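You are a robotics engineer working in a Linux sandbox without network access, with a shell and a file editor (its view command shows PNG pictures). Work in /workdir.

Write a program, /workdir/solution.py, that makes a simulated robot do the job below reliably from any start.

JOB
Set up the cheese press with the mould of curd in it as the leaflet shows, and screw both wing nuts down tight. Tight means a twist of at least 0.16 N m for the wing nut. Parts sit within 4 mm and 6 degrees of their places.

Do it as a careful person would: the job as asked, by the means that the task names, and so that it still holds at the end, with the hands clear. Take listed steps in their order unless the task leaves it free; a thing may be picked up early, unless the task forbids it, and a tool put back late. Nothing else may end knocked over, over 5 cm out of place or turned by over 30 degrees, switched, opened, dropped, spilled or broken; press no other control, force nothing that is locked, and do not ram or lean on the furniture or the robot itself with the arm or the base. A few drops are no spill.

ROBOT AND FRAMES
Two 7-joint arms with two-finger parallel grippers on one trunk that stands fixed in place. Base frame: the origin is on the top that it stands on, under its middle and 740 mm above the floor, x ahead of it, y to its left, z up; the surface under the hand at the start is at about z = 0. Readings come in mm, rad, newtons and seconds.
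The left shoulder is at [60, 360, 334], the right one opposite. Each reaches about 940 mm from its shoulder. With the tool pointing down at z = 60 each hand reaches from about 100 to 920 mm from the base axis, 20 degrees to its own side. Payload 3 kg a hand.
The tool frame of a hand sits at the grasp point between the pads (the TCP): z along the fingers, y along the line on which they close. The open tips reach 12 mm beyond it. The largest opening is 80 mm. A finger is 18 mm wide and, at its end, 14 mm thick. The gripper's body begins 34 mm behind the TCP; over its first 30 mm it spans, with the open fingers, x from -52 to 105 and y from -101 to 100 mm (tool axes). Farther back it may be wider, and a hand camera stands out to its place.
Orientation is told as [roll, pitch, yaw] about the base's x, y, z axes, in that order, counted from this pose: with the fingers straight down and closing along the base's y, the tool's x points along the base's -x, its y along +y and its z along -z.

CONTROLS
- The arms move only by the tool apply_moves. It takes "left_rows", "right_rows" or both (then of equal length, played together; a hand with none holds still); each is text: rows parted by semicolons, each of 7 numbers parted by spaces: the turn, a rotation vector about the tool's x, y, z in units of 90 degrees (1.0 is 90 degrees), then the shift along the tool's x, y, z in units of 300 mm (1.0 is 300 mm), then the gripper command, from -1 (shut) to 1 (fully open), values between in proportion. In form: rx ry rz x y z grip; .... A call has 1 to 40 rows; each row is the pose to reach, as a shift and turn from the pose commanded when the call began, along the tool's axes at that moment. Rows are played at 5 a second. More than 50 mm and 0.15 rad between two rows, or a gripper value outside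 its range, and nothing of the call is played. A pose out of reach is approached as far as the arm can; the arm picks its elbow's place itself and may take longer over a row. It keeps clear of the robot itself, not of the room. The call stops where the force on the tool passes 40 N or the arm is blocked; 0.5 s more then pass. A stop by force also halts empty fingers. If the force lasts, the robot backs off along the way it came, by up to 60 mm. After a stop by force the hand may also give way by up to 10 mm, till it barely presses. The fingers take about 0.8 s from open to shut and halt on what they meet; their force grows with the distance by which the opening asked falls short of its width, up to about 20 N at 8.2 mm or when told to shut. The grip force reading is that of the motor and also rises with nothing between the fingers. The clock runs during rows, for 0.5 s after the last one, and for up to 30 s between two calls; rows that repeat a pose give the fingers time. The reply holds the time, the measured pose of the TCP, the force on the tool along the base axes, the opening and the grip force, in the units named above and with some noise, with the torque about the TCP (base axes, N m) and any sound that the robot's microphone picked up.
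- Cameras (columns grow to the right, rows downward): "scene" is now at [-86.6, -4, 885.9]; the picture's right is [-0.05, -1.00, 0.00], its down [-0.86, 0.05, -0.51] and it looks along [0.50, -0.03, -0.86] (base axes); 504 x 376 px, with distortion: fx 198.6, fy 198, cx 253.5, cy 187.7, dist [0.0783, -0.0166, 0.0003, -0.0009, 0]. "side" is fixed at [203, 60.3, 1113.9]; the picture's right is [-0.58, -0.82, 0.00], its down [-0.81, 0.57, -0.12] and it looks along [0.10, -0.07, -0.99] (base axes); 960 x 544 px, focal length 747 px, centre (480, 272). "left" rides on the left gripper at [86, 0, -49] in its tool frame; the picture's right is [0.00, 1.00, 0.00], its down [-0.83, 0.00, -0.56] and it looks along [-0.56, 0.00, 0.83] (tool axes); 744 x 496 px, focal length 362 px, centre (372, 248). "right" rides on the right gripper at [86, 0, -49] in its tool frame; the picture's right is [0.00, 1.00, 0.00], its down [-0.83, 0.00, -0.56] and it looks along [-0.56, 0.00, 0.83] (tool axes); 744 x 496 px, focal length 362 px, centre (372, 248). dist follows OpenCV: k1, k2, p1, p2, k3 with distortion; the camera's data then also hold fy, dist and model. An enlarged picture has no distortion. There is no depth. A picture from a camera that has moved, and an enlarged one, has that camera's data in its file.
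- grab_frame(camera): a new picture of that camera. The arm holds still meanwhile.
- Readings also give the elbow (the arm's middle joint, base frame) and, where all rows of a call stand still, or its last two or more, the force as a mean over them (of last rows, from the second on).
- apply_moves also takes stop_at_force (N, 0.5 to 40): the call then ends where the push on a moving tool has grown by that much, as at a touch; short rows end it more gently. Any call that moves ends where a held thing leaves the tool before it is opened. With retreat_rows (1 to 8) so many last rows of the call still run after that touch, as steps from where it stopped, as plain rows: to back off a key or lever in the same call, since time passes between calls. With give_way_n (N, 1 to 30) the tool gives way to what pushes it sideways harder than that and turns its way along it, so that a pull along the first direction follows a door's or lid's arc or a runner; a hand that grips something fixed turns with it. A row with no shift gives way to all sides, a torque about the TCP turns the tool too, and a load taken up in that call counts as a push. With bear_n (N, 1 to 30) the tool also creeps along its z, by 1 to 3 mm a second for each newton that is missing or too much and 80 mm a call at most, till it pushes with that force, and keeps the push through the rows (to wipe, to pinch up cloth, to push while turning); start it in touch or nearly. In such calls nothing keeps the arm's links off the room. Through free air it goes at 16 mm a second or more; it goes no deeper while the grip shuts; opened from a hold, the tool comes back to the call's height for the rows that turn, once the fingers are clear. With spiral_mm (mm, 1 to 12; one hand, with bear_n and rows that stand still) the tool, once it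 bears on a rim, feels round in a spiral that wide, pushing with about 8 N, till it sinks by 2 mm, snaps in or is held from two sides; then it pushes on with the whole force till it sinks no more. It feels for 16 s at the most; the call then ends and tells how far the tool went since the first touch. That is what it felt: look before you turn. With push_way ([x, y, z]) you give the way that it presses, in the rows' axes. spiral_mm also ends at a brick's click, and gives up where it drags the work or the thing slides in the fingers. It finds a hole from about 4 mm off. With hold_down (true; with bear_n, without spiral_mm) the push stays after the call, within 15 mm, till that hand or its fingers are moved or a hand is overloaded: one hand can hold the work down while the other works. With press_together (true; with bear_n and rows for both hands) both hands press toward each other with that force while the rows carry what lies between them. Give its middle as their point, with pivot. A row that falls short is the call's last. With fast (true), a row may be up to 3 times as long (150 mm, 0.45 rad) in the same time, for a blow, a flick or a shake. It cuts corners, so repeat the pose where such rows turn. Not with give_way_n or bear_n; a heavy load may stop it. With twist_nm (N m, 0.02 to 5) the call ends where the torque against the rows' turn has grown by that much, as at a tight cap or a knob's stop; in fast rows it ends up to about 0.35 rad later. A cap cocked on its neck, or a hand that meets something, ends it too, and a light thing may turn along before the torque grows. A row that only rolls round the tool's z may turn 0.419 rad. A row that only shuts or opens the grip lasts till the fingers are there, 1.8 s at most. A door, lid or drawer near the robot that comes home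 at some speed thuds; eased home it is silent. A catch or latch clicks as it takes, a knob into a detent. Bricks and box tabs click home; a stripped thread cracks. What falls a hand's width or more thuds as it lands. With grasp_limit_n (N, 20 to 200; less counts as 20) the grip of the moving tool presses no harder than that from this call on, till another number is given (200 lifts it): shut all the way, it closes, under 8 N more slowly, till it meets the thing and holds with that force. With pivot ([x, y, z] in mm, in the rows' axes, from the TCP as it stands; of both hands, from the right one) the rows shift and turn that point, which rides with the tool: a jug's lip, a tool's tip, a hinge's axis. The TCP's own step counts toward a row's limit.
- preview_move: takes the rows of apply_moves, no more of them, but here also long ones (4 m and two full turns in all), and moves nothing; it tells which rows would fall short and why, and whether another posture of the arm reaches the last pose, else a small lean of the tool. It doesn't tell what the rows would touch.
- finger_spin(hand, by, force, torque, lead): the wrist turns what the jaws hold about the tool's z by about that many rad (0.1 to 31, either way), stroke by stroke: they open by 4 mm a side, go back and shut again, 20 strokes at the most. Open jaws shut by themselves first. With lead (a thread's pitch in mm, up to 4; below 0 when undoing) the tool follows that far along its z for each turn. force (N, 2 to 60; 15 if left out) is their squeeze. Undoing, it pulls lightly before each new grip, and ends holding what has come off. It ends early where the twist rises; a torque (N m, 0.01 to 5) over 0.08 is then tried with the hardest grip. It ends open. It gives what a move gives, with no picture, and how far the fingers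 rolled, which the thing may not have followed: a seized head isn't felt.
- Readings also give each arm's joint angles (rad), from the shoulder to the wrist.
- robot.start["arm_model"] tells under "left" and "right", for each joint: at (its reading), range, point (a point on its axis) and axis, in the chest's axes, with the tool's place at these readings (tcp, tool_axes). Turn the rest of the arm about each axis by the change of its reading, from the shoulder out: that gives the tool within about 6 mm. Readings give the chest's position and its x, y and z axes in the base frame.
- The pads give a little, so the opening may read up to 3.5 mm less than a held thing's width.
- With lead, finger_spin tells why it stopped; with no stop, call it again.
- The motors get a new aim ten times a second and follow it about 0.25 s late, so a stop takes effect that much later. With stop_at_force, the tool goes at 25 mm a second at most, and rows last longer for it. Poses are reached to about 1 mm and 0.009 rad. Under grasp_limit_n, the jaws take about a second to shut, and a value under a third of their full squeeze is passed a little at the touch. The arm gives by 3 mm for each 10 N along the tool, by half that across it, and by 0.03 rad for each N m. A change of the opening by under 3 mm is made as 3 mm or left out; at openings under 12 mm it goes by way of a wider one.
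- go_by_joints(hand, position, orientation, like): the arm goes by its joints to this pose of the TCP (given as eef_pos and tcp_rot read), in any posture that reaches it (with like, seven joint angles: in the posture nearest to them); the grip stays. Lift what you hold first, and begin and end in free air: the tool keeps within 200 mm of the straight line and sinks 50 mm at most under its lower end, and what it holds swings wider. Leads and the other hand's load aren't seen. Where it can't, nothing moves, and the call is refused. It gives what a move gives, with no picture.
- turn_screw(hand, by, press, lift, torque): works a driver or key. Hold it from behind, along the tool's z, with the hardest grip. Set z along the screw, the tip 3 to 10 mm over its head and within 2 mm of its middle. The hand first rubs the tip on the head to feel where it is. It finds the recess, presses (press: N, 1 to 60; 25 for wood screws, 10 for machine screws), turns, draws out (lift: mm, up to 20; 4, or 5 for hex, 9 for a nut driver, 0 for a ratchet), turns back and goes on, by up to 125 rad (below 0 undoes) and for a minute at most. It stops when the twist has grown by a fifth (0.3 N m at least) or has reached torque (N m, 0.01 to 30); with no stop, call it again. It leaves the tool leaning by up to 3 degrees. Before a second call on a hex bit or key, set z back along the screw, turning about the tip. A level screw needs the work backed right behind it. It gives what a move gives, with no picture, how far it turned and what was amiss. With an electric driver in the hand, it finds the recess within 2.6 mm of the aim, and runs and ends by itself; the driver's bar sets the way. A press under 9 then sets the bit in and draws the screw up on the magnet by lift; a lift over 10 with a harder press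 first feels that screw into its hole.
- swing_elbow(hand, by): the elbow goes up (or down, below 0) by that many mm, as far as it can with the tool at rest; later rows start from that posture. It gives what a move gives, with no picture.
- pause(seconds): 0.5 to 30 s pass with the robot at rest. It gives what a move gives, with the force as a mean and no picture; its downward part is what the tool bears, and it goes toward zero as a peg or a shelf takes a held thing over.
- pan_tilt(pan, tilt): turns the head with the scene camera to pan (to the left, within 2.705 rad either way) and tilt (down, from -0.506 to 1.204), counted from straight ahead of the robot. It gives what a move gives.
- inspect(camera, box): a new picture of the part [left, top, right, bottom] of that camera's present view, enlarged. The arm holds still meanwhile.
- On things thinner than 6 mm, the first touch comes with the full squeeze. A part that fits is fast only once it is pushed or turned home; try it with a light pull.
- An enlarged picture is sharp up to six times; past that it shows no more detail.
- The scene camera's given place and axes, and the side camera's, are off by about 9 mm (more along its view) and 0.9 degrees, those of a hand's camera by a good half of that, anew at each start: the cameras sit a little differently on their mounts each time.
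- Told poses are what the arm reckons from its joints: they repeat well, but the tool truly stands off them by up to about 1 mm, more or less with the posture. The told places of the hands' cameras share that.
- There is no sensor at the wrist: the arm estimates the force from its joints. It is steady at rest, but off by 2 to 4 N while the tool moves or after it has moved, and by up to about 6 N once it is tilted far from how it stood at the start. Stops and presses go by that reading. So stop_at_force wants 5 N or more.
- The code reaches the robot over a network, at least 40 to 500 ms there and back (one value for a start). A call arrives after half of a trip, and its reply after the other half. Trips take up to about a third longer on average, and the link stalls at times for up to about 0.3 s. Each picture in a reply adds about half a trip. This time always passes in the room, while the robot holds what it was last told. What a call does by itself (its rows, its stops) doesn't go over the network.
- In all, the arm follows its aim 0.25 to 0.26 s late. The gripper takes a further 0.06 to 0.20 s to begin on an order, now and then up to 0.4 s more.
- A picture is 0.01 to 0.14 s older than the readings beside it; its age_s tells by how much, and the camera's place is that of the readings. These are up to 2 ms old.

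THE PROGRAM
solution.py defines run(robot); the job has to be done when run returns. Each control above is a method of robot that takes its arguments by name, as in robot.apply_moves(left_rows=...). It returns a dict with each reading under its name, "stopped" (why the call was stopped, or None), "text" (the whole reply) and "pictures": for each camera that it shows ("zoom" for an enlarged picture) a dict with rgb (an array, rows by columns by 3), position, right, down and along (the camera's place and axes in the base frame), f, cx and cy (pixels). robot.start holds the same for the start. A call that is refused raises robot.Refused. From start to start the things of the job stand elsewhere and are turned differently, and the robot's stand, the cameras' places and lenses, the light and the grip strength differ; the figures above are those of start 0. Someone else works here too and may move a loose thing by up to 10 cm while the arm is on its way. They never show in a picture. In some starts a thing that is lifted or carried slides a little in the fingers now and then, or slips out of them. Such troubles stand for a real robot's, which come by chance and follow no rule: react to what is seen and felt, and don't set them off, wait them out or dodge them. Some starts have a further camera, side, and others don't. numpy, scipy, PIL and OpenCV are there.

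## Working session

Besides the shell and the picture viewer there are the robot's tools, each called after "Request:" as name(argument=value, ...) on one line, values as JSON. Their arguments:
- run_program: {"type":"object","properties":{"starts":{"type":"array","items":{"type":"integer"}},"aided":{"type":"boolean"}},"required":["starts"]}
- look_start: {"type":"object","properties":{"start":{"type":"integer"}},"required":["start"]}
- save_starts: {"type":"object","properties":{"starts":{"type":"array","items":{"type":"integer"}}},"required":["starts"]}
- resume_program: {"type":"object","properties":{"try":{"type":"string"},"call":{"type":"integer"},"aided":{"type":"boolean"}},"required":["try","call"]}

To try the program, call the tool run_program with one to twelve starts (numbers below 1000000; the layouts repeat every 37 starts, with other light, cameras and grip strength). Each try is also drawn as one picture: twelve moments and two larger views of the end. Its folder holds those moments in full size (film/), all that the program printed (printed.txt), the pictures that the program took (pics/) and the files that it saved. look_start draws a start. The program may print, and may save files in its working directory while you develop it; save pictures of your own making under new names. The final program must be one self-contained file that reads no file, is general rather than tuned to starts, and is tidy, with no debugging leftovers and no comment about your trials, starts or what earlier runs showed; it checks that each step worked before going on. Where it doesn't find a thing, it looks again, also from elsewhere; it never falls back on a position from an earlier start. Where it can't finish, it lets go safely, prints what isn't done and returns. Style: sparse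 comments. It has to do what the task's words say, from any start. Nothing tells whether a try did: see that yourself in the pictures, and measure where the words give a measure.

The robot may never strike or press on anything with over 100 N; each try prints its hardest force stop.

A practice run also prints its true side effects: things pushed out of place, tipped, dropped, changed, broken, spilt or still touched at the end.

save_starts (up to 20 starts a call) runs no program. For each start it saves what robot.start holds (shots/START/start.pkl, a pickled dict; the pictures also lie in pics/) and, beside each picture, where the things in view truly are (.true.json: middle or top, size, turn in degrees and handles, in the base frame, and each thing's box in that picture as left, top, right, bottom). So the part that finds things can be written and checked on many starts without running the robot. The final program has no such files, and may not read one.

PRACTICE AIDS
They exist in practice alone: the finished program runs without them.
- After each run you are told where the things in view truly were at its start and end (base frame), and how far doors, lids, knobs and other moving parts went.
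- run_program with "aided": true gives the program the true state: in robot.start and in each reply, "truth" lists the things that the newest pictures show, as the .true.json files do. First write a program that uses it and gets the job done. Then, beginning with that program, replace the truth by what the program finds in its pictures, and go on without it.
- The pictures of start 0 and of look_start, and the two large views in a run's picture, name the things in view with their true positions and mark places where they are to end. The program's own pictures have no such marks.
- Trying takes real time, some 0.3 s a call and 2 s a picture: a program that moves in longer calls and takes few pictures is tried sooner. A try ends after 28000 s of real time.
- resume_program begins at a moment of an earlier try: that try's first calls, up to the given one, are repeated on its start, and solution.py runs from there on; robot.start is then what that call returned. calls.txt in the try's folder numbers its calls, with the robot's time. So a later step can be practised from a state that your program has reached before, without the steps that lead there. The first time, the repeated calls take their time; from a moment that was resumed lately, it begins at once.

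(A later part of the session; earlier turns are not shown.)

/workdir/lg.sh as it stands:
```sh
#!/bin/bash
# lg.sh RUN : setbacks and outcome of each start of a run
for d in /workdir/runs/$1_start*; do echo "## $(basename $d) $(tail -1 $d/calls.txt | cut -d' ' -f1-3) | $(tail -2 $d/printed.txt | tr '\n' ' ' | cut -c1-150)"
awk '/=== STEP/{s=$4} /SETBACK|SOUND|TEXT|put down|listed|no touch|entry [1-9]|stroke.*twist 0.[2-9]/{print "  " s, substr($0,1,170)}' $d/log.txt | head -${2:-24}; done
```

```bash
cd /workdir && cat src/d_vision.py
```

```text
# ---------------------------------------------------------------- pictures

# Hue (degrees), saturation and lightness beside the mat's, then the spread across the hue, along it and in lightness.
COLOURS = {"mat": (162, 0.13, 0, 0.035, 0.05, 0.3), "table": (-51, 0.5, 0.2, 0.035, 0.11, 0.4),
           "red wood": (-41, 0.53, 0.1, 0.04, 0.13, 0.35), "pale wood": (-57, 0.33, 0.5, 0.03, 0.06, 0.35),
           "brass": (-73, 0.68, -0.15, 0.09, 0.25, 0.55), "curd": (-80, 0.27, 0.5, 0.035, 0.06, 0.3),
           "blue": (143, 0.44, 0, 0.05, 0.14, 0.4), "green": (-144, 0.5, 0.1, 0.06, 0.13, 0.4),
           "red": (-6, 1.15, -0.8, 0.17, 0.4, 0.7), "white": (0, 0, 0.8, 0.035, 0.035, 0.3),
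           "steel": (100, 0.02, 0.35, 0.035, 0.035, 0.3), "black": (120, 0.03, -0.65, 0.04, 0.04, 0.3)}
GREY = np.array([0.12, -0.04, 0])
TONE_LOW, TONE_STEP, TONE_BINS = np.array([-0.9, -1.6, -2.2]), np.array([0.02, 0.02, 0.15]), (140, 115, 25)


def tones(rgb):
    red, green, blue = np.moveaxis(np.log(rgb + np.float32(4)), -1, 0)
    return np.stack([red - green, blue - green, green], -1)


def colour_tables():
    """For each colour, the chance that a pixel of a given tone shows it."""
    tone = np.indices(TONE_BINS).reshape(3, -1).T * TONE_STEP + TONE_LOW - GREY
    density = {}
    for name, (hue, saturation, lightness, across, along, light) in COLOURS.items():
        miss = (tone @ turn(EZ * np.radians(hue)) - (saturation, 0, lightness)) / (along, across, light)
        density[name] = (1 + (miss ** 2).sum(1) / 8) ** -5.5 / (along * across * light)
    total = sum(density.values()) + 1
    return {name: (value / total).astype(np.float32) for name, value in density.items()}


COLOUR_TABLES = colour_tables()


class Camera:
    """Where a camera sits on its hand, and in what tone it shows the mat."""

    def __init__(self, mount):
        self.told = self.mount = mount
        self.tint = np.array([-0.13, 0.06, 4.37])

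    def balance(self, views, mat):
        points, seen = apply(mat.T, np.mgrid[-140:141:10, -400:401:10, MAT_TOP:MAT_TOP + 1].reshape(3, -1).T), []
        for view in views:
            uv = view.project(points)[0]
            if view.camera is self:
                seen += list(tones(sample(view.smooth(0.7), uv[None])[0, view.shows(uv)]))
        for tolerance in (0.15, 0.08, 0.05):
            alike = [tone for tone in seen if norm((tone - self.tint) * (1, 1, 0.15)) < tolerance]
            self.tint = np.median(alike + [self.tint], 0)


class View:
    """A picture from a hand's camera, and whatever of the hand was in its way."""

    def __init__(self, picture, tool, camera, blockers=()):
        self.picture, self.tool, self.camera, self.blockers = picture, tool, camera, list(blockers)
        self.rgb, self.f = picture["rgb"], picture["f"]
        self.centre = np.array([picture["cx"], picture["cy"]]) - 0.5
        self.size = np.array(self.rgb.shape[1::-1])
        self.cache = {}

    @property
    def T(self):
        return self.tool @ self.camera.mount

    @property
    def eye(self):
        return self.T[:3, 3]

    def project(self, points):
        P = (points - self.eye) @ self.T[:3, :3]
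        depth = np.maximum(P[..., 2], 1e-3)
        return P[..., :2] * self.f / depth[..., None] + self.centre, depth

    def shows(self, uv, border=2):
        return ((uv >= border) & (uv <= self.size - 1 - border)).all(-1)

    def rays(self, uv):
        uv = (np.asarray(uv, float) - self.centre) / self.f
        return unit(np.concatenate([uv, np.ones_like(uv[..., :1])], -1)) @ self.T[:3, :3].T

    def at_height(self, uv, z):
        d = self.rays(uv)
        return self.eye + d * ((z - self.eye[2]) / np.minimum(d[..., 2], -1e-3))[..., None]

    def hidden(self, points, others=()):
        out = np.zeros(len(points), bool)
        for thing in [*self.blockers, *others] if len(points) else []:
            out |= thing.hides(points, self.eye)
        return out

    def smooth(self, blur):
        level = int(max(round(2 * np.log2(blur / 0.7)), 0))
        if level not in self.cache:
            self.cache[level] = cv2.GaussianBlur(self.rgb.astype(np.float32), (0, 0), 0.7 * 2 ** (level / 2))
        return self.cache[level]

    def from_hand(self):
        """The same picture in the axes of the tool, for a look at what it holds."""
        return View(self.picture, np.eye(4), self.camera, [Thing(self.blockers[0].model)])

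    def likeness(self, colour):
        """Two layers: how well each pixel matches the colour, and whether it counts."""
        key = (colour, *self.camera.tint)
        if key not in self.cache:
            bins = np.rint((tones(self.smooth(0.7)) - self.camera.tint - TONE_LOW) / TONE_STEP).astype(int)
            table = sum(COLOUR_TABLES[name] for name in colour.split(" or "))
            match = table[np.ravel_multi_index(np.moveaxis(bins, -1, 0), TONE_BINS, "clip")]
            clear = np.full(match.shape, 255, np.uint8)
            for thing in self.blockers:
                for solid in thing.model.solids:
                    uv = np.clip(self.project(apply(thing.T, solid.corners()))[0], -2e4, 2e4)
                    cv2.fillConvexPoly(clear, cv2.convexHull(uv.astype(np.int32)), 0)
            self.cache[key] = np.dstack([(match * clear).astype(np.uint8), clear])
        return self.cache[key]


def sample(image, uv, border=cv2.BORDER_REPLICATE):
    flat = np.clip(uv.reshape(len(uv), -1, 2), -1e4, 1e4).astype(np.float32)
    return cv2.remap(image, flat, None, cv2.INTER_LINEAR, borderMode=border).reshape(uv.shape[:-1] + image.shape[2:])


def share(colour, points, views):
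    """How far the pictures agree that each point has the colour."""
    total = sum(sample(view.likeness(colour), view.project(points)[0], cv2.BORDER_CONSTANT) / np.float32(255)
                for view in views)
    return total[..., 0] / np.maximum(total[..., 1], 0.5)


# ------------------------------------------------------------ edge fitting

TAPS = 14


def edge_peaks(view, uv, normal, step):
    """For each tap along each normal: the place (in taps) and weight of the nearest edge."""
    taps = np.arange(-TAPS - 2, TAPS + 3)
    tangent = normal[:, ::-1] * (1, -1)
    side = np.array([-1.5, 0, 1.5])[:, None, None] * tangent[:, None, None]
    grid = uv[:, None, None] + step * (side + taps[:, None] * normal[:, None, None])
    strip = sample(view.smooth(0.8 * step), grid)
    across = norm((strip[:, :, 2:] - strip[:, :, :-2]).mean(1))
    along = norm(strip[:, 2] - strip[:, 0])[:, 2:-2] * 2 / 3
    a, b, c = across[:, :-2], across[:, 1:-1], across[:, 2:]
    faint = 0.06 * (strip[:, 1, 2:-2].mean(-1) + 16)
    weight = (b * b / (b * b + 2 * along ** 2 + 1e-9)) ** 2 * b * b / (b * b + faint ** 2)
    peak = (b > a) & (b >= c) & (weight > 0.12)
    place = taps[2:-2] + 0.5 * (c - a) / np.maximum(2 * b - a - c, 1e-9)
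    index = np.arange(2 * TAPS + 1)
    before = np.maximum.accumulate(np.where(peak, index, -99), 1)
    after = np.minimum.accumulate(np.where(peak, index, 199)[:, ::-1], 1)[:, ::-1]
    nearest = np.clip(np.where(index - before <= after - index, before, after), 0, 2 * TAPS)
    return (np.take_along_axis(np.where(peak, place, 99), nearest, 1),
            np.take_along_axis(weight * peak, nearest, 1))


def edge_points(model, T, view, others, spacing):
    """Visible edge points: pixels, normals, and how they move with a shift and turn of the part."""
    P, D = model.edges(apply(inv(T), view.eye), spacing)
    P, D = apply(T, P), D @ T[:3, :3].T
    uv, depth = view.project(P)
    keep = view.shows(uv, 4) & (depth > 20) & (norm(np.cross(D, unit(P - view.eye))) > 0.2)
    keep[keep] = ~view.hidden(P[keep], others)
    P, D, uv, depth = P[keep], D[keep], uv[keep], depth[keep]
    tangent = unit(view.project(P + 0.05 * D)[0] - uv)
    normal = tangent[:, ::-1] * (1, -1)
    slope = np.column_stack([normal * view.f, -((uv - view.centre) * normal).sum(1)]) / depth[:, None]
    slope = slope @ view.T[:3, :3].T
    return uv, normal, np.hstack([slope, np.cross(P - apply(T, model.middle), slope)])


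class Fit(Thing):
    """A thing as found: the share of its edges that the pictures show, and how firmly they fix its pose."""

    def __init__(self, model, T, support=0.0, count=0, firmness=np.zeros((6, 6))):
        super().__init__(model, T)
        self.support, self.count, self.firmness = support, count, firmness


def nudge(model, T, delta):
    middle, R = apply(T, model.middle), turn(delta[3:])
    return pose(middle + delta[:3] - R @ middle, R) @ T


def fit(model, guess, views, shift, tilt, others=(), finest=0.15, starts=24, points=1.0):
    """Moves a model from its guessed pose until its edges lie on those in the pictures.

    shift (mm) and tilt (rad) tell how far off the guess may be, per axis or for all three.
    """
    sigma = np.concatenate([np.broadcast_to(shift, 3), np.broadcast_to(tilt, 3)]).astype(float)
    lever = np.repeat([1, 0.7 * model.reach], 3)
    spacing = (0.35 * model.reach ** 0.62 + 0.3) / points
    rng = np.random.default_rng(1)
    T, scope, last = guess, (sigma * lever).max(), False
    for _ in range(8):
        rows = []
        for view in views:
            uv, normal, J = edge_points(model, T, view, others, spacing)
            if len(uv) >= 8:
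                scale = np.median(norm(J[:, :3]))
                step = max(max(scope * 2.4 / TAPS, finest) * scale, 0.7)
                rows.append((J * sigma / step, *edge_peaks(view, uv, normal, step),
                             np.full(len(uv), step / scale)))
        if not rows:
            return Fit(model, T)
        J, place, weight, grain = (np.concatenate(a) for a in zip(*rows))
        done = offset(model, guess, T) / sigma
        x = rng.normal(size=(1 if last else starts, 6)) * np.minimum(scope / (sigma * lever), 1) * 0.8
        x[0] = 0
        trust = min(40 * len(rows) / len(J), 1)
        line = np.arange(len(J))
        for width in (1.6, 1.2, 1, 1) if last else (4, 3, 2.2, 1.6, 1.2, 1, 1):
            d = x @ J.T
            tap = np.clip(np.rint(d).astype(int) + TAPS, 0, 2 * TAPS)
            miss = place[line, tap] - d
            hit = weight[line, tap] * np.exp(-0.5 * (miss / width) ** 2)
            H = (J.T * (hit * trust)[:, None]) @ J + np.eye(6)
            x = x + np.linalg.solve(H, ((hit * trust * miss) @ J - x - done)[..., None])[..., 0]
        best = np.argmax(hit.sum(1) * trust - 0.25 * ((x + done) ** 2).sum(1))
        T = nudge(model, T, x[best] * sigma)
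        if last:
            break
        last = scope * 2.4 / TAPS <= grain.min() * 1.01 and grain.min() <= max(finest, 0.7 / scale) * 1.01
        scope = max(scope * 0.3, 0.01)
    return Fit(model, T, hit[best].mean(), len(J), (H[best] - np.eye(6)) / np.outer(sigma, sigma))


def offset(model, T, new):
    return np.concatenate([apply(new, model.middle) - apply(T, model.middle), rotvec(new[:3, :3] @ T[:3, :3].T)])


def calibrate(cameras, views, things, doubt):
    """Corrects the cameras' mounts so that all pictures agree on the things, and tells where those then are.

    The first thing lies flat on the table.
    """
    size = 6 * (len(cameras) + len(things))
    seen = []
    for view, (k, thing) in itertools.product(views, enumerate(things)):
        found = fit(thing.model, thing.T, [view], doubt, doubt / 400, things[:k] + things[k + 1:], finest=0.4)
        if found.support > 0.35 and found.count > 30:
            R, A, m = view.T[:3, :3], np.zeros((6, size)), 6 * cameras.index(view.camera)
            A[:3, m:m + 3] = A[3:, m + 3:m + 6] = -R
            A[:3, m + 3:m + 6] = np.cross(thing.middle - view.eye, R, axis=0)
            A[:, 6 * (len(cameras) + k):][:, :6] = np.eye(6)
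            slack = np.diag([0.4] * 3 + [0.002] * 3) ** 2
            firmness = np.linalg.solve(np.eye(6) + found.firmness @ slack, found.firmness)
            seen.append((A, firmness, offset(thing.model, thing.T, found.T)))
    prior = np.array([6, 6, 6, 0.015, 0.015, 0.015] * len(cameras)
                     + [30, 30, 0.1, 1e-4, 1e-4, 0.1] + [30, 30, 30, 0.2, 0.2, 0.2] * (len(things) - 1)) ** -2.0
    x = np.zeros(size)
    for tolerance in (1e4, 300, 30, 8, 8, 8):
        H, g = np.diag(prior), np.zeros(size)
        for A, firmness, d in seen:
            weight = 1 / (1 + (d - A @ x) @ firmness @ (d - A @ x) / tolerance)
            H, g = H + weight * A.T @ firmness @ A, g + weight * A.T @ firmness @ d
        x = np.linalg.solve(H, g)
    x = x.reshape(-1, 6)
    for camera, d in zip(cameras, x):
        camera.mount = camera.mount @ pose(d[:3], turn(d[3:]))
    return [Thing(thing.model, nudge(thing.model, thing.T, d)) for thing, d in zip(things, x[len(cameras):])]


# ----------------------------------------------------------------- finding

TABLE_TOP = np.array([[70, -680], [720, 680]])


def ground(mat, points):
    """The height of the table or the mat under some points."""
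    if mat is None:
        return np.zeros(points.shape[:-1])
    return MAT_TOP * (abs(apply(mat.back, points)[..., :2]) < MAT.high[:2]).all(-1)


def set_down(part, R, places, mat):
    """Poses at which the part, turned by R, rests with its middle over the places."""
    T = np.tile(np.eye(4), (len(places), 1, 1))
    T[:, :3, :3] = R
    T[:, :2, 3] = places[:, :2] - (T[:, :3, :3] @ part.middle)[:, :2]
    corners = spread(T, part.corners)
    T[:, 2, 3] = (ground(mat, corners) - corners[..., 2]).max(1) + part.low[2]
    return T


def attitudes(part):
    """The ways in which a part may lie, close enough together to search by."""
    count = int(2 * PI * part.reach / (3 + part.reach / 30)) // 2 * 2
    found = []
    for rest in part.rests:
        upright = rest[2, 2] > 0.99
        steps = 1 if upright and part.round else count // 2 if upright or part.round else count
        found += [turn(EZ * 2 * PI * k / count) @ rest for k in range(steps)]
    return np.array(found)


def likely_places(part, views, mat, bounds, obstacles, count):
    """Where the colours, seen from above, best match the part's footprint: pairs of place and attitude."""
    cell = np.clip(part.reach / 14, 2, 8)
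    border = part.reach + 2 * cell
    grid = np.stack(np.meshgrid(*[np.arange(a - border, b + border, cell) for a, b in bounds.T], [0],
                                indexing="ij"), -1)[:, :, 0]
    grid[..., 2] = ground(mat, grid) + part.level
    match = share(part.colour, grid, views).astype(np.float32)
    half, turned = int(border / cell), attitudes(part)
    scores = []
    for R in turned:
        inside = np.zeros((2 * half + 1,) * 2, np.uint8)
        for solid in part.solids:
            outline = ((solid.corners() - part.middle) @ R.T)[:, 1::-1] / cell + half
            cv2.fillConvexPoly(inside, cv2.convexHull(np.rint(outline * 16).astype(np.int32)), 1, shift=4)
        around = cv2.dilate(inside, np.ones((7, 7), np.uint8)) - cv2.dilate(inside, np.ones((3, 3), np.uint8))
        scores.append(cv2.filter2D(match, -1, inside / inside.sum() - 0.8 * around / around.sum()))
    score, best, found = np.max(scores, 0), np.argmax(scores, 0), []
    score[((grid[..., :2] < bounds[0]) | (grid[..., :2] > bounds[1])).any(-1)] = 0
    while len(found) < count and score.max() > max([0.04] + [0.3 * f[0] for f in found]):
        peak = np.unravel_index(np.argmax(score), score.shape)
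        if clearance(obstacles, grid[peak][None], 0) > 4:
            found.append((score[peak], grid[peak], turned[best[peak]]))
        score[norm(grid[..., :2] - grid[peak][:2]) < min(part.reach, 60)] = 0
    return [f[1:] for f in found]


def resting_poses(part, R, place, mat):
    """The level pose at a place and, over the mat's edge, the lowest leaning one."""
    level = set_down(part, R, place[None], mat)[0]
    if part.tilt < 0.1:
        return [moved(level, EZ * height) for height in {0, part.raised}]
    leans = [mat.T[:3, axis] * angle for axis in (0, 1) for angle in np.linspace(-0.3, 0.3, 21)]
    leaning = set_down(part, turn(leans) @ R, np.tile(place, (len(leans), 1)), mat)
    lowest = leaning[np.argmin(spread(leaning, part.middle[None])[:, 0, 2] - 12 * norm(np.array(leans)))]
    return [level, lowest] if lowest[2, 2] < 0.999 else [level]


def likely_poses(part, place, views, mat):
    """Poses near a place at which the part's body falls on its colour in all pictures."""
    rng, turned = np.random.default_rng(2), attitudes(part)
    T = set_down(part, turned, np.tile(place, (len(turned), 1)), mat)
    for scatter, keep in ((4, 24), (3, 16), (2, 12), (1.2, 12), (0.7, 12)):
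        step = rng.normal(size=(len(T), 60, 6)) * scatter * np.repeat([1, 0.8 / part.reach], 3)
        step[:, 0] = 0
        R = turn(step[..., 3:].reshape(-1, 3)).reshape(len(T), -1, 3, 3) @ T[:, None, :3, :3]
        tried = np.tile(T[:, None], (1, 60, 1, 1))
        tried[..., :3, :3] = R
        tried[..., :3, 3] = spread(T, part.middle[None]) + step[..., :3] - R @ part.middle
        score = share(part.colour, spread(tried, part.body), views).mean(-1)
        order = np.argsort(-score.max(1))[:keep]
        T = tried[order, score.argmax(1)[order]]
    found = []
    for candidate in T:
        if all(part.apart(candidate, other) > 6 for other in found):
            found.append(candidate)
    return found[:3]


def trust(thing, views):
    """How well a fit's edges and colour agree with the pictures."""
    return thing.support * np.sqrt(share(thing.model.colour, apply(thing.T, thing.model.body)[None], views).mean())


def find(part, views, mat, count=1, bounds=TABLE_TOP, others=(), avoid=(), doubt=0):
    """Up to so many parts of a kind that lie loose within the bounds, the surest first."""
    found = []
    for place, R in likely_places(part, views, mat, bounds, [*others, *avoid], count + 2):
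        if len(part.rests) > 1:
            guesses = likely_poses(part, place, views, mat)
        else:
            guesses = resting_poses(part, R, place, mat)
        shift = 2 + part.reach / 25 + doubt
        tilt = np.minimum((0.1, 0.1, 0.1), (part.tilt, part.tilt, shift / part.reach))
        fits = [fit(part, T, views, shift, tilt, others, finest=0.3 + doubt / 4) for T in guesses]
        best = max(fits, key=lambda thing: trust(thing, views))
        found.append(fit(part, best.T, views, shift / 2, tilt / 2, others, finest=0.3 + doubt / 4))
    kept = []
    for thing in sorted(found, key=lambda thing: -trust(thing, views)):
        if trust(thing, views) > 0.15 and all(norm(thing.middle - k.middle) > 15 for k in kept):
            kept.append(thing)
    return kept[:count]
```

Request:
run_program(starts=[1,2,3,4,5,6])

```text
start 1: the program ran to its end; ended at 737 s after 430 calls; force stops 0; side effects: none; picture: runs/038_start1/film.png
truly, at the start (base frame, mm): cheese press frame middle [318.0, 53.0, 135.0], turned 1.0 degrees; whey dish middle [305.0, 325.0, 24.0], turned -90.0 degrees; drain plate middle [462.0, 325.0, 23.0], turned -90.0 degrees; mould of curd middle [472.0, -225.0, 55.0], turned -90.0 degrees; round follower middle [187.0, -173.0, 20.0], turned -143.0 degrees; pusher block middle [313.0, -232.0, 40.0], turned 168.0 degrees; wooden press bar middle [380.0, 208.0, 31.0], turned 0.0 degrees; metal top bar middle [380.0, -128.0, 26.0], turned 0.0 degrees; thick washer middle [260.0, -320.0, 24.0], turned -90.0 degrees; thick washer middle [366.0, -320.0, 24.0], turned -90.0 degrees; pressure spring middle [197.0, 439.0, 10.0], turned -94.0 degrees; thick washer middle [313.0, -320.0, 24.0], turned -90.0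 degrees; thick washer middle [419.0, -320.0, 24.0], turned -90.0 degrees; pressure spring middle [325.0, 430.0, 28.0], turned -90.0 degrees; wing nut middle [401.0, 458.0, 22.0], turned -88.0 degrees; wing nut middle [490.0, 427.0, 24.0], turned -90.0 degrees
truly, at the end (base frame, mm): cheese press frame middle [318.0, 53.0, 135.0], turned 1.0 degrees; whey dish middle [318.0, 54.0, 55.0], turned -74.0 degrees; drain plate middle [319.0, 55.0, 59.0], turned -102.0 degrees; mould of curd middle [320.0, 56.0, 98.0], turned 3.0 degrees; round follower middle [320.0, 55.0, 125.0], turned -177.0 degrees; pusher block middle [319.0, 55.0, 148.0], turned -174.0 degrees; wooden press bar middle [318.0, 53.0, 186.0], turned 1.0 degrees; metal top bar middle [380.0, -128.0, 26.0], turned 0.0 degrees; thick washer middle [260.0, -320.0, 24.0], turned -90.0 degrees; thick washer middle [223.0, 52.0, 205.0], turned -158.0 degrees; pressure spring middle [197.0, 439.0, 10.0], turned -94.0 degrees; thick washer middle [313.0, -320.0, 24.0], turned -90.0 degrees; thick washer middle [413.0, 54.0, 192.0], turned -120.0 degrees; pressure spring middle [414.0, 54.0, 212.0], turned -115.0 degrees; wing nut middle [401.0, 456.0, 21.0], turned -88.0 degrees; wing nut middle [490.0, 427.0, 24.0], turned -90.0 degrees
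Stopped: no arm can take the spring where it lies.
Not done: put in the spring, put in the metal bar, put in the washer, put in the washer, put in the wing nut, put in the wing nut, tighten a wing nut, tighten a wing nut.

start 2: the program ran to its end; ended at 1865 s after 905 calls; force stops 0; side effects: none; picture: runs/038_start2/film.png
truly, at the start (base frame, mm): cheese press frame middle [313.0, 67.0, 135.0], turned -5.0 degrees; whey dish middle [305.0, 325.0, 24.0], turned -90.0 degrees; drain plate middle [462.0, 325.0, 23.0], turned -90.0 degrees; mould of curd middle [472.0, -225.0, 55.0], turned -90.0 degrees; round follower middle [184.0, -147.0, 20.0], turned 74.0 degrees; pusher block middle [359.0, -265.0, 40.0], turned -28.0 degrees; wooden press bar middle [380.0, 208.0, 31.0], turned 0.0 degrees; metal top bar middle [380.0, -128.0, 26.0], turned 0.0 degrees; thick washer middle [260.0, -320.0, 24.0], turned -90.0 degrees; thick washer middle [366.0, -320.0, 24.0], turned -90.0 degrees; pressure spring middle [286.0, 455.0, 28.0], turned 77.0 degrees; thick washer middle [313.0, -320.0, 24.0], turned -90.0 degrees; thick washer middle [419.0, -320.0, 24.0], turned -90.0 degrees; pressure spring middle [325.0, 430.0, 28.0], turned -90.0 degrees; wing nut middle [427.0, 470.0, 11.0], turned -81.0 degrees; wing nut middle [500.0, 475.0, 12.0], turned -16.0 degrees
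truly, at the end (base frame, mm): cheese press frame middle [313.0, 67.0, 135.0], turned -5.0 degrees; whey dish middle [313.0, 67.0, 55.0], turned -81.0 degrees; drain plate middle [313.0, 68.0, 59.0], turned 70.0 degrees; mould of curd middle [314.0, 67.0, 98.0], turned 55.0 degrees; round follower middle [313.0, 67.0, 125.0], turned 39.0 degrees; pusher block middle [313.0, 67.0, 148.0], turned -39.0 degrees; wooden press bar middle [312.0, 67.0, 185.0], turned -5.0 degrees; metal top bar middle [312.0, 67.0, 237.0], turned -5.0 degrees; thick washer middle [407.0, 59.0, 244.0], turned 87.0 degrees; pressure spring middle [407.0, 60.0, 217.0], turned 168.0 degrees; thick washer middle [217.0, 74.0, 244.0], turned -94.0 degrees; thick washer middle [218.0, 75.0, 197.0], turned -43.0 degrees; pressure spring middle [217.0, 75.0, 217.0], turned -109.0 degrees; wing nut middle [389.0, 400.0, 21.0], turned 179.0 degrees; wing nut middle [218.0, 74.0, 268.0], turned 4.0 degrees
Stopped: the way to the wing nut isn't free.
Not done: put in the wing nut, tighten a wing nut, tighten a wing nut.

start 3: the program ran to its end; ended at 760 s after 458 calls; force stops 0; side effects: none; picture: runs/038_start3/film.png
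truly, at the start (base frame, mm): cheese press frame middle [268.0, -10.0, 135.0], turned -90.0 degrees; whey dish middle [255.0, 275.0, 24.0], turned -90.0 degrees; drain plate middle [412.0, 275.0, 23.0], turned -90.0 degrees; mould of curd middle [422.0, -275.0, 55.0], turned -90.0 degrees; round follower middle [128.0, -217.0, 14.0], turned -75.0 degrees; pusher block middle [477.0, -417.0, 40.0], turned -179.0 degrees; wooden press bar middle [330.0, 158.0, 31.0], turned 0.0 degrees; metal top bar middle [330.0, -178.0, 26.0], turned 0.0 degrees; thick washer middle [210.0, -370.0, 24.0], turned -90.0 degrees; thick washer middle [316.0, -370.0, 24.0], turned -90.0 degrees; pressure spring middle [120.0, 105.0, 16.0], turned 19.0 degrees; thick washer middle [263.0, -370.0, 24.0], turned -90.0 degrees; thick washer middle [369.0, -370.0, 24.0], turned -90.0 degrees; pressure spring middle [310.0, 440.0, 10.0], turned -1.0 degrees; wing nut middle [350.0, 387.0, 22.0], turned 150.0 degrees; wing nut middle [440.0, 377.0, 24.0], turned -90.0 degrees
truly, at the end (base frame, mm): cheese press frame middle [268.0, -10.0, 135.0], turned -90.0 degrees; whey dish middle [267.0, -10.0, 55.0], turned -45.0 degrees; drain plate middle [268.0, -10.0, 59.0], turned -165.0 degrees; mould of curd middle [267.0, -10.0, 98.0], turned -60.0 degrees; round follower middle [268.0, -11.0, 125.0], turned -165.0 degrees; pusher block middle [268.0, -10.0, 148.0], turned -161.0 degrees; wooden press bar middle [268.0, -10.0, 186.0], turned -90.0 degrees; metal top bar middle [330.0, -178.0, 26.0], turned 0.0 degrees; thick washer middle [210.0, -370.0, 24.0], turned -90.0 degrees; thick washer middle [268.0, -105.0, 205.0], turned -88.0 degrees; pressure spring middle [268.0, 85.0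, 212.0], turned 97.0 degrees; thick washer middle [268.0, 85.0, 192.0], turned -147.0 degrees; thick washer middle [369.0, -370.0, 24.0], turned -90.0 degrees; pressure spring middle [310.0, 440.0, 10.0], turned -1.0 degrees; wing nut middle [348.0, 388.0, 21.0], turned 150.0 degrees; wing nut middle [440.0, 377.0, 24.0], turned -90.0 degrees
Stopped: no arm can take the spring where it lies.
Not done: put in the spring, put in the metal bar, put in the washer, put in the washer, put in the wing nut, put in the wing nut, tighten a wing nut, tighten a wing nut.

start 4: the program ran to its end; ended at 623 s after 359 calls; force stops 0; side effects: none; picture: runs/038_start4/film.png
truly, at the start (base frame, mm): cheese press frame middle [304.0, 72.0, 133.0], turned 178.0 degrees; whey dish middle [299.0, 328.0, 24.0], turned -90.0 degrees; drain plate middle [456.0, 327.0, 23.0], turned -90.0 degrees; mould of curd middle [464.0, -223.0, 55.0], turned -90.0 degrees; round follower middle [277.0, -217.0, 26.0], turned -90.0 degrees; pusher block middle [559.0, -355.0, 20.0], turned 92.0 degrees; wooden press bar middle [374.0, 211.0, 31.0], turned 0.0 degrees; metal top bar middle [373.0, -125.0, 26.0], turned 0.0 degrees; thick washer middle [252.0, -317.0, 24.0], turned -90.0 degrees; thick washer middle [358.0, -317.0, 24.0], turned -90.0 degrees; pressure spring middle [208.0, 462.0, 16.0], turned 69.0 degrees; thick washer middle [305.0, -317.0, 24.0], turned -90.0 degrees; thick washer middle [411.0, -318.0, 24.0], turned -90.0 degrees; pressure spring middle [315.0, 453.0, 28.0], turned 123.0 degrees; wing nut middle [415.0, 429.0, 24.0], turned -90.0 degrees; wing nut middle [494.0, 453.0, 22.0], turned -81.0 degrees
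truly, at the end (base frame, mm): cheese press frame middle [304.0, 72.0, 133.0], turned 178.0 degrees; whey dish middle [305.0, 71.0, 53.0], turned -92.0 degrees; drain plate middle [305.0, 71.0, 57.0], turned -107.0 degrees; mould of curd middle [305.0, 72.0, 97.0], turned -2.0 degrees; round follower middle [306.0, 72.0, 123.0], turned -152.0 degrees; pusher block middle [450.0, -540.0, 28.0], turned 139.0 degrees; wooden press bar middle [374.0, 211.0, 31.0], turned 0.0 degrees; metal top bar middle [373.0, -125.0, 26.0], turned 0.0 degrees; thick washer middle [252.0, -317.0, 24.0], turned -90.0 degrees; thick washer middle [358.0, -317.0, 24.0], turned -90.0 degrees; pressure spring middle [208.0, 462.0, 16.0], turned 69.0 degrees; thick washer middle [305.0, -317.0, 24.0], turned -90.0 degrees; thick washer middle [411.0, -318.0, 24.0], turned -90.0 degrees; pressure spring middle [315.0, 453.0, 28.0], turned 123.0 degrees; wing nut middle [415.0, 429.0, 24.0], turned -90.0 degrees; wing nut middle [494.0, 457.0, 21.0], turned -82.0 degrees
Stopped: the pusher can't be put in as it is held.
Not done: put in the pusher, put in the wooden bar, put in the washer, put in the washer, put in the spring, put in the spring, put in the metal bar, put in the washer, put in the washer, put in the wing nut, put in the wing nut, tighten a wing nut, tighten a wing nut.

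start 5: the program ran to its end; ended at 1265 s after 812 calls; force stops 0; side effects: none; picture: runs/038_start5/film.png
truly, at the start (base frame, mm): cheese press frame middle [307.0, 1.0, 135.0], turned -11.0 degrees; whey dish middle [305.0, 325.0, 24.0], turned -90.0 degrees; drain plate middle [462.0, 325.0, 23.0], turned -90.0 degrees; mould of curd middle [527.0, -247.0, 55.0], turned 80.0 degrees; round follower middle [180.0, -175.0, 20.0], turned -178.0 degrees; pusher block middle [471.0, -418.0, 20.0], turned 3.0 degrees; wooden press bar middle [380.0, 208.0, 31.0], turned 0.0 degrees; metal top bar middle [380.0, -128.0, 26.0], turned 0.0 degrees; thick washer middle [260.0, -320.0, 24.0], turned -90.0 degrees; thick washer middle [366.0, -320.0, 24.0], turned -90.0 degrees; pressure spring middle [177.0, 228.0, 16.0], turned 88.0 degrees; thick washer middle [313.0, -320.0, 24.0], turned -90.0 degrees; thick washer middle [419.0, -320.0, 24.0], turned -90.0 degrees; pressure spring middle [376.0, 456.0, 28.0], turned -72.0 degrees; wing nut middle [420.0, 427.0, 24.0], turned -90.0 degrees; wing nut middle [498.0, 460.0, 22.0], turned -145.0 degrees
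truly, at the end (base frame, mm): cheese press frame middle [307.0, 1.0, 135.0], turned -11.0 degrees; whey dish middle [307.0, 0.0, 55.0], turned -87.0 degrees; drain plate middle [308.0, 0.0, 59.0], turned 139.0 degrees; mould of curd middle [309.0, 0.0, 98.0], turned 24.0 degrees; round follower middle [308.0, 1.0, 125.0], turned 141.0 degrees; pusher block middle [308.0, 1.0, 148.0], turned 10.0 degrees; wooden press bar middle [307.0, 1.0, 185.0], turned -11.0 degrees; metal top bar middle [307.0, 1.0, 237.0], turned -11.0 degrees; thick washer middle [399.0, -18.0, 244.0], turned 63.0 degrees; thick washer middle [399.0, -18.0, 197.0], turned -101.0 degrees; thick washer middle [213.0, 20.0, 244.0], turned 106.0 degrees; thick washer middle [214.0, 20.0, 197.0], turned -89.0 degrees; pressure spring middle [214.0, 20.0, 217.0], turned -106.0 degrees; wing nut middle [214.0, 20.0, 268.0], turned 57.0 degrees; wing nut middle [387.0, 400.0, 21.0], turned -180.0 degrees
Stopped: the way to the wing nut isn't free.
Not done: put in the wing nut, tighten a wing nut, tighten a wing nut.

start 6: the program ran to its end; ended at 704 s after 379 calls; force stops 0; side effects: none; picture: runs/038_start6/film.png
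truly, at the start (base frame, mm): cheese press frame middle [318.0, 140.0, 135.0], turned -90.0 degrees; whey dish middle [194.0, 556.0, 20.0], turned -165.0 degrees; drain plate middle [462.0, 425.0, 23.0], turned -90.0 degrees; mould of curd middle [532.0, -131.0, 55.0], turned -150.0 degrees; round follower middle [179.0, -58.0, 14.0], turned 130.0 degrees; pusher block middle [566.0, -254.0, 20.0], turned -89.0 degrees; wooden press bar middle [380.0, 308.0, 31.0], turned 0.0 degrees; metal top bar middle [380.0, -28.0, 26.0], turned 0.0 degrees; thick washer middle [260.0, -220.0, 24.0], turned -90.0 degrees; thick washer middle [366.0, -220.0, 24.0], turned -90.0 degrees; pressure spring middle [193.0, 282.0, 10.0], turned -91.0 degrees; thick washer middle [313.0, -220.0, 24.0], turned -90.0 degrees; thick washer middle [419.0, -220.0, 24.0], turned -90.0 degrees; pressure spring middle [309.0, 587.0, 10.0], turned -1.0 degrees; wing nut middle [435.0, 549.0, 22.0], turned -67.0 degrees; wing nut middle [517.0, 551.0, 22.0], turned -100.0 degrees
truly, at the end (base frame, mm): cheese press frame middle [318.0, 140.0, 135.0], turned -90.0 degrees; whey dish middle [318.0, 141.0, 55.0], turned 122.0 degrees; drain plate middle [318.0, 140.0, 59.0], turned -165.0 degrees; mould of curd middle [318.0, 140.0, 98.0], turned -45.0 degrees; round follower middle [318.0, 141.0, 125.0], turned 86.0 degrees; pusher block middle [486.0, -403.0, 20.0], turned -150.0 degrees; wooden press bar middle [380.0, 308.0, 31.0], turned 0.0 degrees; metal top bar middle [380.0, -28.0, 26.0], turned 0.0 degrees; thick washer middle [260.0, -220.0, 24.0], turned -90.0 degrees; thick washer middle [366.0, -220.0, 24.0], turned -90.0 degrees; pressure spring middle [193.0, 282.0, 10.0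], turned -91.0 degrees; thick washer middle [313.0, -220.0, 24.0], turned -90.0 degrees; thick washer middle [419.0, -220.0, 24.0], turned -90.0 degrees; pressure spring middle [309.0, 587.0, 10.0], turned -1.0 degrees; wing nut middle [436.0, 547.0, 21.0], turned -66.0 degrees; wing nut middle [516.0, 549.0, 21.0], turned -100.0 degrees
Stopped: the pusher can't be put in as it is held.
Not done: put in the pusher, put in the wooden bar, put in the washer, put in the washer, put in the spring, put in the spring, put in the metal bar, put in the washer, put in the washer, put in the wing nut, put in the wing nut, tighten a wing nut, tighten a wing nut.
```

```bash
cd /workdir
./lg.sh 038 60 | cut -c1-140 | awk '{k=$0; sub(/\[[0-9]+\]/,"",k); if(k!=p)print; p=k}'
```

```text
## 038_start1 430 736.4 s | Stopped: no arm can take the spring where it lies. Not done: put in the spring, put in the metal bar, put in the
  0 [116] height whey dish -0.60 entry 5.40 drop -0.00
  1 [193] height drain plate 0.63 entry 18.30 drop -0.00
  2 [265] height mould 0.88 entry 14.10 drop -0.00
  3 [341] height follower 0.54 entry 30.20 drop 0.00
  4 [403] height pusher 1.29 entry 18.00 drop 0.00
  5 [468] height wooden bar -1.32 entry 80.13 drop -0.00
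  6 [529] height washer 11.71 entry 62.13 drop 8.00
  7 [583] height washer 12.17 entry 62.13 drop 8.00
  8 [643] height spring -1.13 entry 55.13 drop 0.00
  9 [665]   TEXT ["left hand out of reach, approached as far as the arm can: row 2 (row 2: the arm would meet the robot's body; short by 7.0
  9 [665] SETBACK the left arm stopped: it fell short
  9 [685] SETBACK the way to the spring isn't free
  9 [699] SETBACK the spring has moved
  9 [699] SETBACK no arm can take the spring where it lies
## 038_start2 905 1865.1 s | Stopped: the way to the wing nut isn't free. Not done: put in the wing nut, tighten a wing nut, tighten a wing 
  0 [130] height whey dish -0.13 entry 5.40 drop -0.01
  1 [219] height drain plate 0.87 entry 18.30 drop -0.00
  2 [243] SETBACK the mould is no longer where it was
  2 [300] listed [('mould', [464.0, -254.0, 55.0]), ('follower', [184.0, -147.0, 20.0]), ('wooden bar', [380.0, 208.0, 31.0]), ('metal bar',
  2 [376] height mould 0.42 entry 14.10 drop -0.00
  3 [463] height follower -0.36 entry 30.20 drop -0.00
  4 [536] height pusher -0.09 entry 18.00 drop 0.00
  5 [613] height wooden bar -0.33 entry 80.79 drop -0.00
  6 [688] height washer 12.21 entry 62.79 drop 8.01
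  7 [756] height washer 12.05 entry 62.79 drop 8.00
  8 [830] height spring 0.41 entry 55.79 drop 0.00
  9 [903] height spring -3.06 entry 55.79 drop 0.00
  10 [981] height metal bar -0.09 entry 23.79 drop 0.00
  11 [1061] height washer 2.75 entry 15.79 drop 0.00
  12 [1131] height washer 2.66 entry 15.79 drop 0.00
  13 [1182] put down wing nut [410.91 600.02  12.15] [-0.  0.  1.]
  14 [1290] SETBACK the fingers missed the wing nut
  14 [1345] no touch
  14 [1347] put down wing nut [430.14 340.62  22.02] [0. 1. 0.]
  14 [1376] SETBACK the way to the wing nut isn't free
  14 [1408] SETBACK the fingers missed the wing nut
  14 [1436] SETBACK the wing nut has moved
  14 [1475] SETBACK the fingers missed the wing nut
  14 [1508] SETBACK the wing nut has moved
  14 [1556] no touch
  14 [1558] put down wing nut [390.01 600.13  10.  ] [-0.  1. -0.]
  14 [1584] SETBACK the way to the wing nut isn't free
  14 [1614] SETBACK the fingers missed the wing nut
  14 [1675] no touch
  14 [1678] put down wing nut [390.23 400.19  22.  ] [0. 1. 0.]
  14 [1693] SETBACK the wing nut has moved
  14 [1747] put down wing nut [390.28 600.34  10.  ] [-0.  1. -0.]
  14 [1778] SETBACK the way to the wing nut isn't free
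  14 [1834] no touch
  14 [1837] put down wing nut [390.86 399.56  22.  ] [ 0.  1. -0.]
  14 [1860] SETBACK the way to the wing nut isn't free
## 038_start3 458 760.1 s | Stopped: no arm can take the spring where it lies. Not done: put in the spring, put in the metal bar, put in the
  0 [106] height whey dish 0.03 entry 5.40 drop 0.00
  1 [173] height drain plate 0.53 entry 18.30 drop 0.00
  2 [191] SETBACK the mould is no longer where it was
  2 [237] listed [('mould', [364.0, -289.0, 55.0]), ('follower', [128.0, -218.0, 14.0]), ('wooden bar', [329.0, 158.0, 32.0]), ('metal bar',
  2 [309] height mould 0.25 entry 14.10 drop 0.00
  3 [372] height follower -0.31 entry 30.20 drop -0.00
  4 [433] height pusher 0.13 entry 18.00 drop -0.00
  5 [498] height wooden bar 0.05 entry 81.54 drop 0.00
  6 [552] height washer 12.09 entry 63.54 drop 8.00
  7 [605] height washer 12.48 entry 63.54 drop 8.00
  8 [626] SETBACK the spring has moved
  8 [626] SETBACK no free way for the left arm
  8 [643] SETBACK no free way for the right arm
  8 [643] SETBACK no free way for the left arm
  8 [643] SETBACK no free way for the right arm
  8 [717] height spring -2.47 entry 56.54 drop -0.00
  9 [724] SETBACK no arm can take the spring where it lies
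## 038_start4 357 622.9 s | Stopped: the pusher can't be put in as it is held. Not done: put in the pusher, put in the wooden bar, put in th
  0 [113] height whey dish 0.49 entry 5.40 drop 0.00
  1 [189] height drain plate 1.06 entry 18.30 drop -0.00
  2 [262] height mould -0.16 entry 14.10 drop -0.00
  3 [338] height follower -0.50 entry 30.20 drop 0.01
  4 [383] SETBACK the pusher can't be put in as it is held
  4 [383] SETBACK go_by_joints was refused: it found no way there; nothing moved
  4 [399] no touch
  4 [402] put down pusher [ 469.94 -479.99   27.56] [-0.  0. -1.]
  4 [429] SETBACK the pusher can't be put in as it is held
  4 [441] put down pusher [ 450.11 -540.73   27.57] [-0.  0. -1.]
  4 [465] SETBACK the pusher can't be put in as it is held
  4 [472] no touch
  4 [475] put down pusher [ 449.98 -540.22   27.59] [-0.  0. -1.]
  4 [499] SETBACK the pusher can't be put in as it is held
  4 [506] no touch
  4 [509] put down pusher [ 450.   -539.51   27.64] [-0.01  0.   -1.  ]
  4 [533] SETBACK the pusher can't be put in as it is held
  4 [542] no touch
  4 [545] put down pusher [ 450.57 -539.97   27.52] [ 0. -0. -1.]
  4 [570] SETBACK the pusher can't be put in as it is held
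  4 [579] put down pusher [ 450.4  -540.33   27.61] [-0.01  0.   -1.  ]
  4 [604] SETBACK the pusher can't be put in as it is held
  4 [612] no touch
  4 [614] put down pusher [ 450.24 -539.65   27.6 ] [-0. -0. -1.]
## 038_start5 812 1265.2 s | Stopped: the way to the wing nut isn't free. Not done: put in the wing nut, tighten a wing nut, tighten a wing 
  0 [102] height whey dish -1.11 entry 5.40 drop -0.00
  1 [174] height drain plate 0.24 entry 18.30 drop 0.00
  2 [241] height mould 1.63 entry 14.10 drop 0.00
  3 [302] height follower -0.51 entry 30.20 drop 0.00
  4 [368] height pusher -0.22 entry 18.00 drop -0.00
  5 [431] height wooden bar 0.26 entry 80.91 drop -0.00
  6 [487] height washer 11.33 entry 62.91 drop 8.00
  7 [535] height washer 11.99 entry 62.91 drop 8.00
  8 [586] height spring -2.35 entry 55.91 drop 0.00
  9 [643] height spring -0.96 entry 55.91 drop 0.00
  10 [666] SETBACK the way to the metal bar isn't free
  10 [710] height metal bar -0.08 entry 23.91 drop -0.00
  11 [769] height washer -2.70 entry 15.91 drop 0.01
  12 [820] height washer -0.24 entry 15.91 drop -0.00
  14 [898] SETBACK the way to the wing nut isn't free
  14 [925] SETBACK the fingers missed the wing nut
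  14 [947] SETBACK the wing nut has moved
  14 [959] SETBACK the way to the wing nut isn't free
  14 [976] SETBACK the left arm stopped: stopped in row 1 (left hand): the held thing left the tool; the commanded pose is now the measured 
  14 [993] SETBACK the wing nut has moved
  14 [1028] no touch
  14 [1030] put down wing nut [370.37 600.4   10.02] [0. 1. 0.]
  14 [1052] SETBACK the way to the wing nut isn't free
  14 [1075] SETBACK the fingers missed the wing nut
  14 [1102] SETBACK the wing nut has moved
  14 [1126] SETBACK the fingers missed the wing nut
  14 [1153] SETBACK the wing nut has moved
  14 [1178] SETBACK the fingers missed the wing nut
  14 [1205] SETBACK the wing nut has moved
  14 [1242] put down wing nut [389.67 400.26  22.02] [0. 1. 0.]
  14 [1261] SETBACK the way to the wing nut isn't free
## 038_start6 379 703.6 s | Stopped: the pusher can't be put in as it is held. Not done: put in the pusher, put in the wooden bar, put in th
  0 [129] height whey dish 0.17 entry 5.40 drop 0.00
  1 [206] height drain plate 0.77 entry 18.30 drop -0.00
  2 [290] height mould 0.18 entry 14.10 drop -0.00
  3 [370] height follower 0.01 entry 30.20 drop 0.00
  4 [410] SETBACK the pusher can't be put in as it is held
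  4 [419] no touch
  4 [421] put down pusher [ 489.99 -379.36   20.92] [-0.09  1.   -0.  ]
  4 [448] SETBACK the pusher can't be put in as it is held
  4 [458] no touch
  4 [460] put down pusher [ 490.51 -399.76   21.09] [-0.09  1.    0.01]
  4 [487] SETBACK the pusher can't be put in as it is held
  4 [495] no touch
  4 [498] put down pusher [ 490.12 -399.96   20.84] [-0.09  1.    0.  ]
  4 [525] SETBACK the pusher can't be put in as it is held
  4 [533] no touch
  4 [535] put down pusher [ 489.72 -399.57   20.92] [-0.09  1.   -0.  ]
  4 [562] SETBACK the pusher can't be put in as it is held
  4 [570] no touch
  4 [573] put down pusher [ 490.19 -399.73   20.87] [-0.09  1.   -0.  ]
  4 [600] SETBACK the pusher can't be put in as it is held
  4 [608] no touch
  4 [610] put down pusher [ 490.18 -400.04   20.99] [-0.09  1.   -0.01]
  4 [637] SETBACK the pusher can't be put in as it is held
  4 [645] no touch
  4 [648] put down pusher [ 489.9  -399.95   20.88] [-0.09  1.   -0.  ]
  4 [674] SETBACK the pusher can't be put in as it is held
  4 [682] no touch
  4 [684] put down pusher [ 490.6  -400.33   21.01] [-0.09  1.   -0.01]
```

```bash
cd /workdir && for s in 1 3; do echo "#### $s"; awk '/=== STEP 8/{p=1} p' runs/038_start$s/log.txt | cut -c1-330 | uniq | head -60; done; echo; awk '/=== STEP 4/{p=1} p' runs/038_start6/log.txt | cut -c1-200 | head -12
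```

```text
#### 1
[592] === STEP 8 spring
[602]   s86 locate 0.48/263 0.43
[602]   s87 search 0.50/290 0.43
[604]   s88 locate 0.49/255 0.45
[607]   s89 locate 0.56/246 0.51
[611]   s90 locate 0.51/244 0.46
[614] pick spring left [324.13 430.03  32.31] tilt 0.00 pitch 30.00
[616] opening 19.00 19
[620]   s91 hold 0.56/221 0.56 [ 1.14  0.25  0.3   0.14 -0.34  0.08]
[624]   s92 press 0.58/329 [ 0.22  0.31 -0.   -0.   -0.   -0.05]
[628]   s93 hold 0.55/222 0.55 [-0.2  -0.04  0.09  0.05 -0.05  0.03]
[628]   s94 guide 0.54/403 [ 0.31 -0.31 -0.3  -0.   -0.   -0.  ]
[632]   s95 hold 0.56/221 0.56 [-0.1  -0.03  0.07 -0.04 -0.02 -0.03]
[636] entry 0 [0. 0. 0.] -8.38 False
[636]   s96 hold 0.52/217 0.52 [ 0.24  0.06  0.11 -0.29  0.5  -0.18]
[640]   stop apply_moves the force on the tool changed by as much as was as [-1.6 -2.7 -0.9]
[643]   stop apply_moves the force on the tool changed by as much as was as [-2.2 -2.5  2.5]
[643] height spring -1.13 entry 55.13 drop 0.00
[651]   s97 seated 0.44/326 0.34 [ 1.88 -0.11 -0.94 -0.08 -0.17  0.02]
[651] === STEP 9 spring
[663]   s98 locate 0.45/295 0.32
[663]   s99 search 0.45/295 0.37
[665]   drift left [-0.86  0.28  1.4  -2.85  2.67  3.55  1.1 ] -> [-1.13  0.26  1.49 -2.9   2.64  3.55  0.95] got [-0.95  0.27  1.44 -2.86  2.66  3.55  1.04]
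[665]   TEXT ["left hand out of reach, approached as far as the arm can: row 2 (row 2: the arm would meet the robot's body; short by 7.0 mm and 0.0 rad)"]
[665] SETBACK the left arm stopped: it fell short
[668]   drift left [-0.95  0.27  1.44 -2.86  2.66  3.55  1.04] -> [-0.85  0.28  1.4  -2.84  2.67  3.55  1.1 ] got [-0.68  0.3   1.33 -2.8   2.67  3.57  1.2 ]
[668] SETBACK the left arm stopped: it fell short
[672]   posture left [-0.95 -0.27  1.1  -2.71  1.23  2.33  0.34] got [-0.88 -0.24  1.03 -2.72  1.22  2.36  0.35]
[674]   posture left [-1.06 -0.42  1.48 -2.9   0.69  1.98 -0.24] got [-1.04 -0.37  1.45 -2.91  0.65  2.01 -0.21]
[674]   s100 locate 0.47/282 0.35
[674]   s101 search 0.47/282 0.36
[676]   s102 locate 0.43/289 0.30
[676]   s103 search 0.43/289 0.31
[679]   s104 locate 0.48/292 0.34
[685]   drift left [-1.04 -0.36  1.45 -2.91  0.64  2.02 -0.2 ] -> [-1.45 -0.3   1.88 -2.95  0.77  2.18 -0.21] got [-0.84  0.11  1.04 -2.99  0.23  2.38  0.18]
[685]   s105 locate 0.51/295 0.35
[685] SETBACK the way to the spring isn't free
[694]   s106 locate 0.46/291 0.32
[694]   s107 search 0.48/284 0.38
[697]   s108 locate 0.47/285 0.36
[699]   s109 locate 0.43/306 0.30
[699]   s110 search 0.43/282 0.34
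[699] SETBACK the spring has moved
[699] SETBACK no arm can take the spring where it lies
#### 3
[612] === STEP 8 spring
[624]   posture left [ 0.91 -0.05 -0.56 -2.48 -1.77  2.89  0.77] got [ 0.85 -0.05 -0.49 -2.48 -1.78  2.9   0.78]
[626]   s86 locate 0.23/248 0.17
[626]   s87 search 0.35/313 0.29
[626] SETBACK the spring has moved
[626] SETBACK no free way for the left arm
[643] SETBACK no free way for the right arm
[643] SETBACK no free way for the left arm
[643] SETBACK no free way for the right arm
[676]   posture right [-0.29 -0.07  1.34 -1.62 -0.44  1.62  0.94] got [-0.2  -0.06  1.25 -1.62 -0.45  1.62  0.94]
[680]   s88 locate 0.58/239 0.48
[682]   s89 locate 0.59/232 0.48
[684]   s90 locate 0.50/232 0.39
[688]   s91 locate 0.53/222 0.45
[691] pick spring right [120.47 103.61  17.48] tilt 0.00 pitch 15.00
[693] opening 18.60 19
[696]   s92 hold 0.49/218 0.49 [ 0.28 -1.06 -0.03 -0.21 -0.02 -0.06]
[701]   s93 press 0.55/299 [ 1.44  1.13  0.   -0.    0.   -0.04]
[704]   s94 hold 0.47/216 0.47 [-0.49  0.01 -0.37  0.07 -0.44  0.04]
[704]   s95 guide 0.60/402 [ 0.    0.01 -0.21 -0.   -0.   -0.  ]
[708]   s96 hold 0.50/214 0.50 [ 0.14  0.02 -0.14  0.07 -0.32  0.03]
[712] entry 0 [0. 0. 0.] -7.34 False
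[712]   s97 hold 0.51/214 0.51 [ 0.22  0.   -0.16  0.05 -0.12  0.02]
[717]   stop apply_moves the force on the tool changed by as much as was as [-0.9  2.9  4. ]
[717] height spring -2.47 entry 56.54 drop -0.00
[724]   s98 seated 0.48/335 0.39 [-0.62 -0.04 -2.19 -2.47 -0.23  0.03]
[724] === STEP 9 spring
[724] SETBACK no arm can take the spring where it lies

[382] === STEP 4 pusher
[390]   s41 locate 0.82/61 0.65
[392]   s42 locate 0.78/60 0.57
[395]   s43 locate 0.80/62 0.68
[400]   s44 locate 0.81/61 0.62
[403] pick pusher left [ 565.53 -253.52   18.95] tilt 90.00 pitch -50.00
[406] opening 39.20 39.80
[410]   s45 hold 0.71/38 0.71 [ 0.21 -0.45  0.04  0.15 -0.26 -0.18]
[410] SETBACK the pusher can't be put in as it is held
[419] no touch
[421] put down pusher [ 489.99 -379.36   20.92] [-0.09  1.   -0.  ]
[428]   s46 locate 0.80/62 0.72
```

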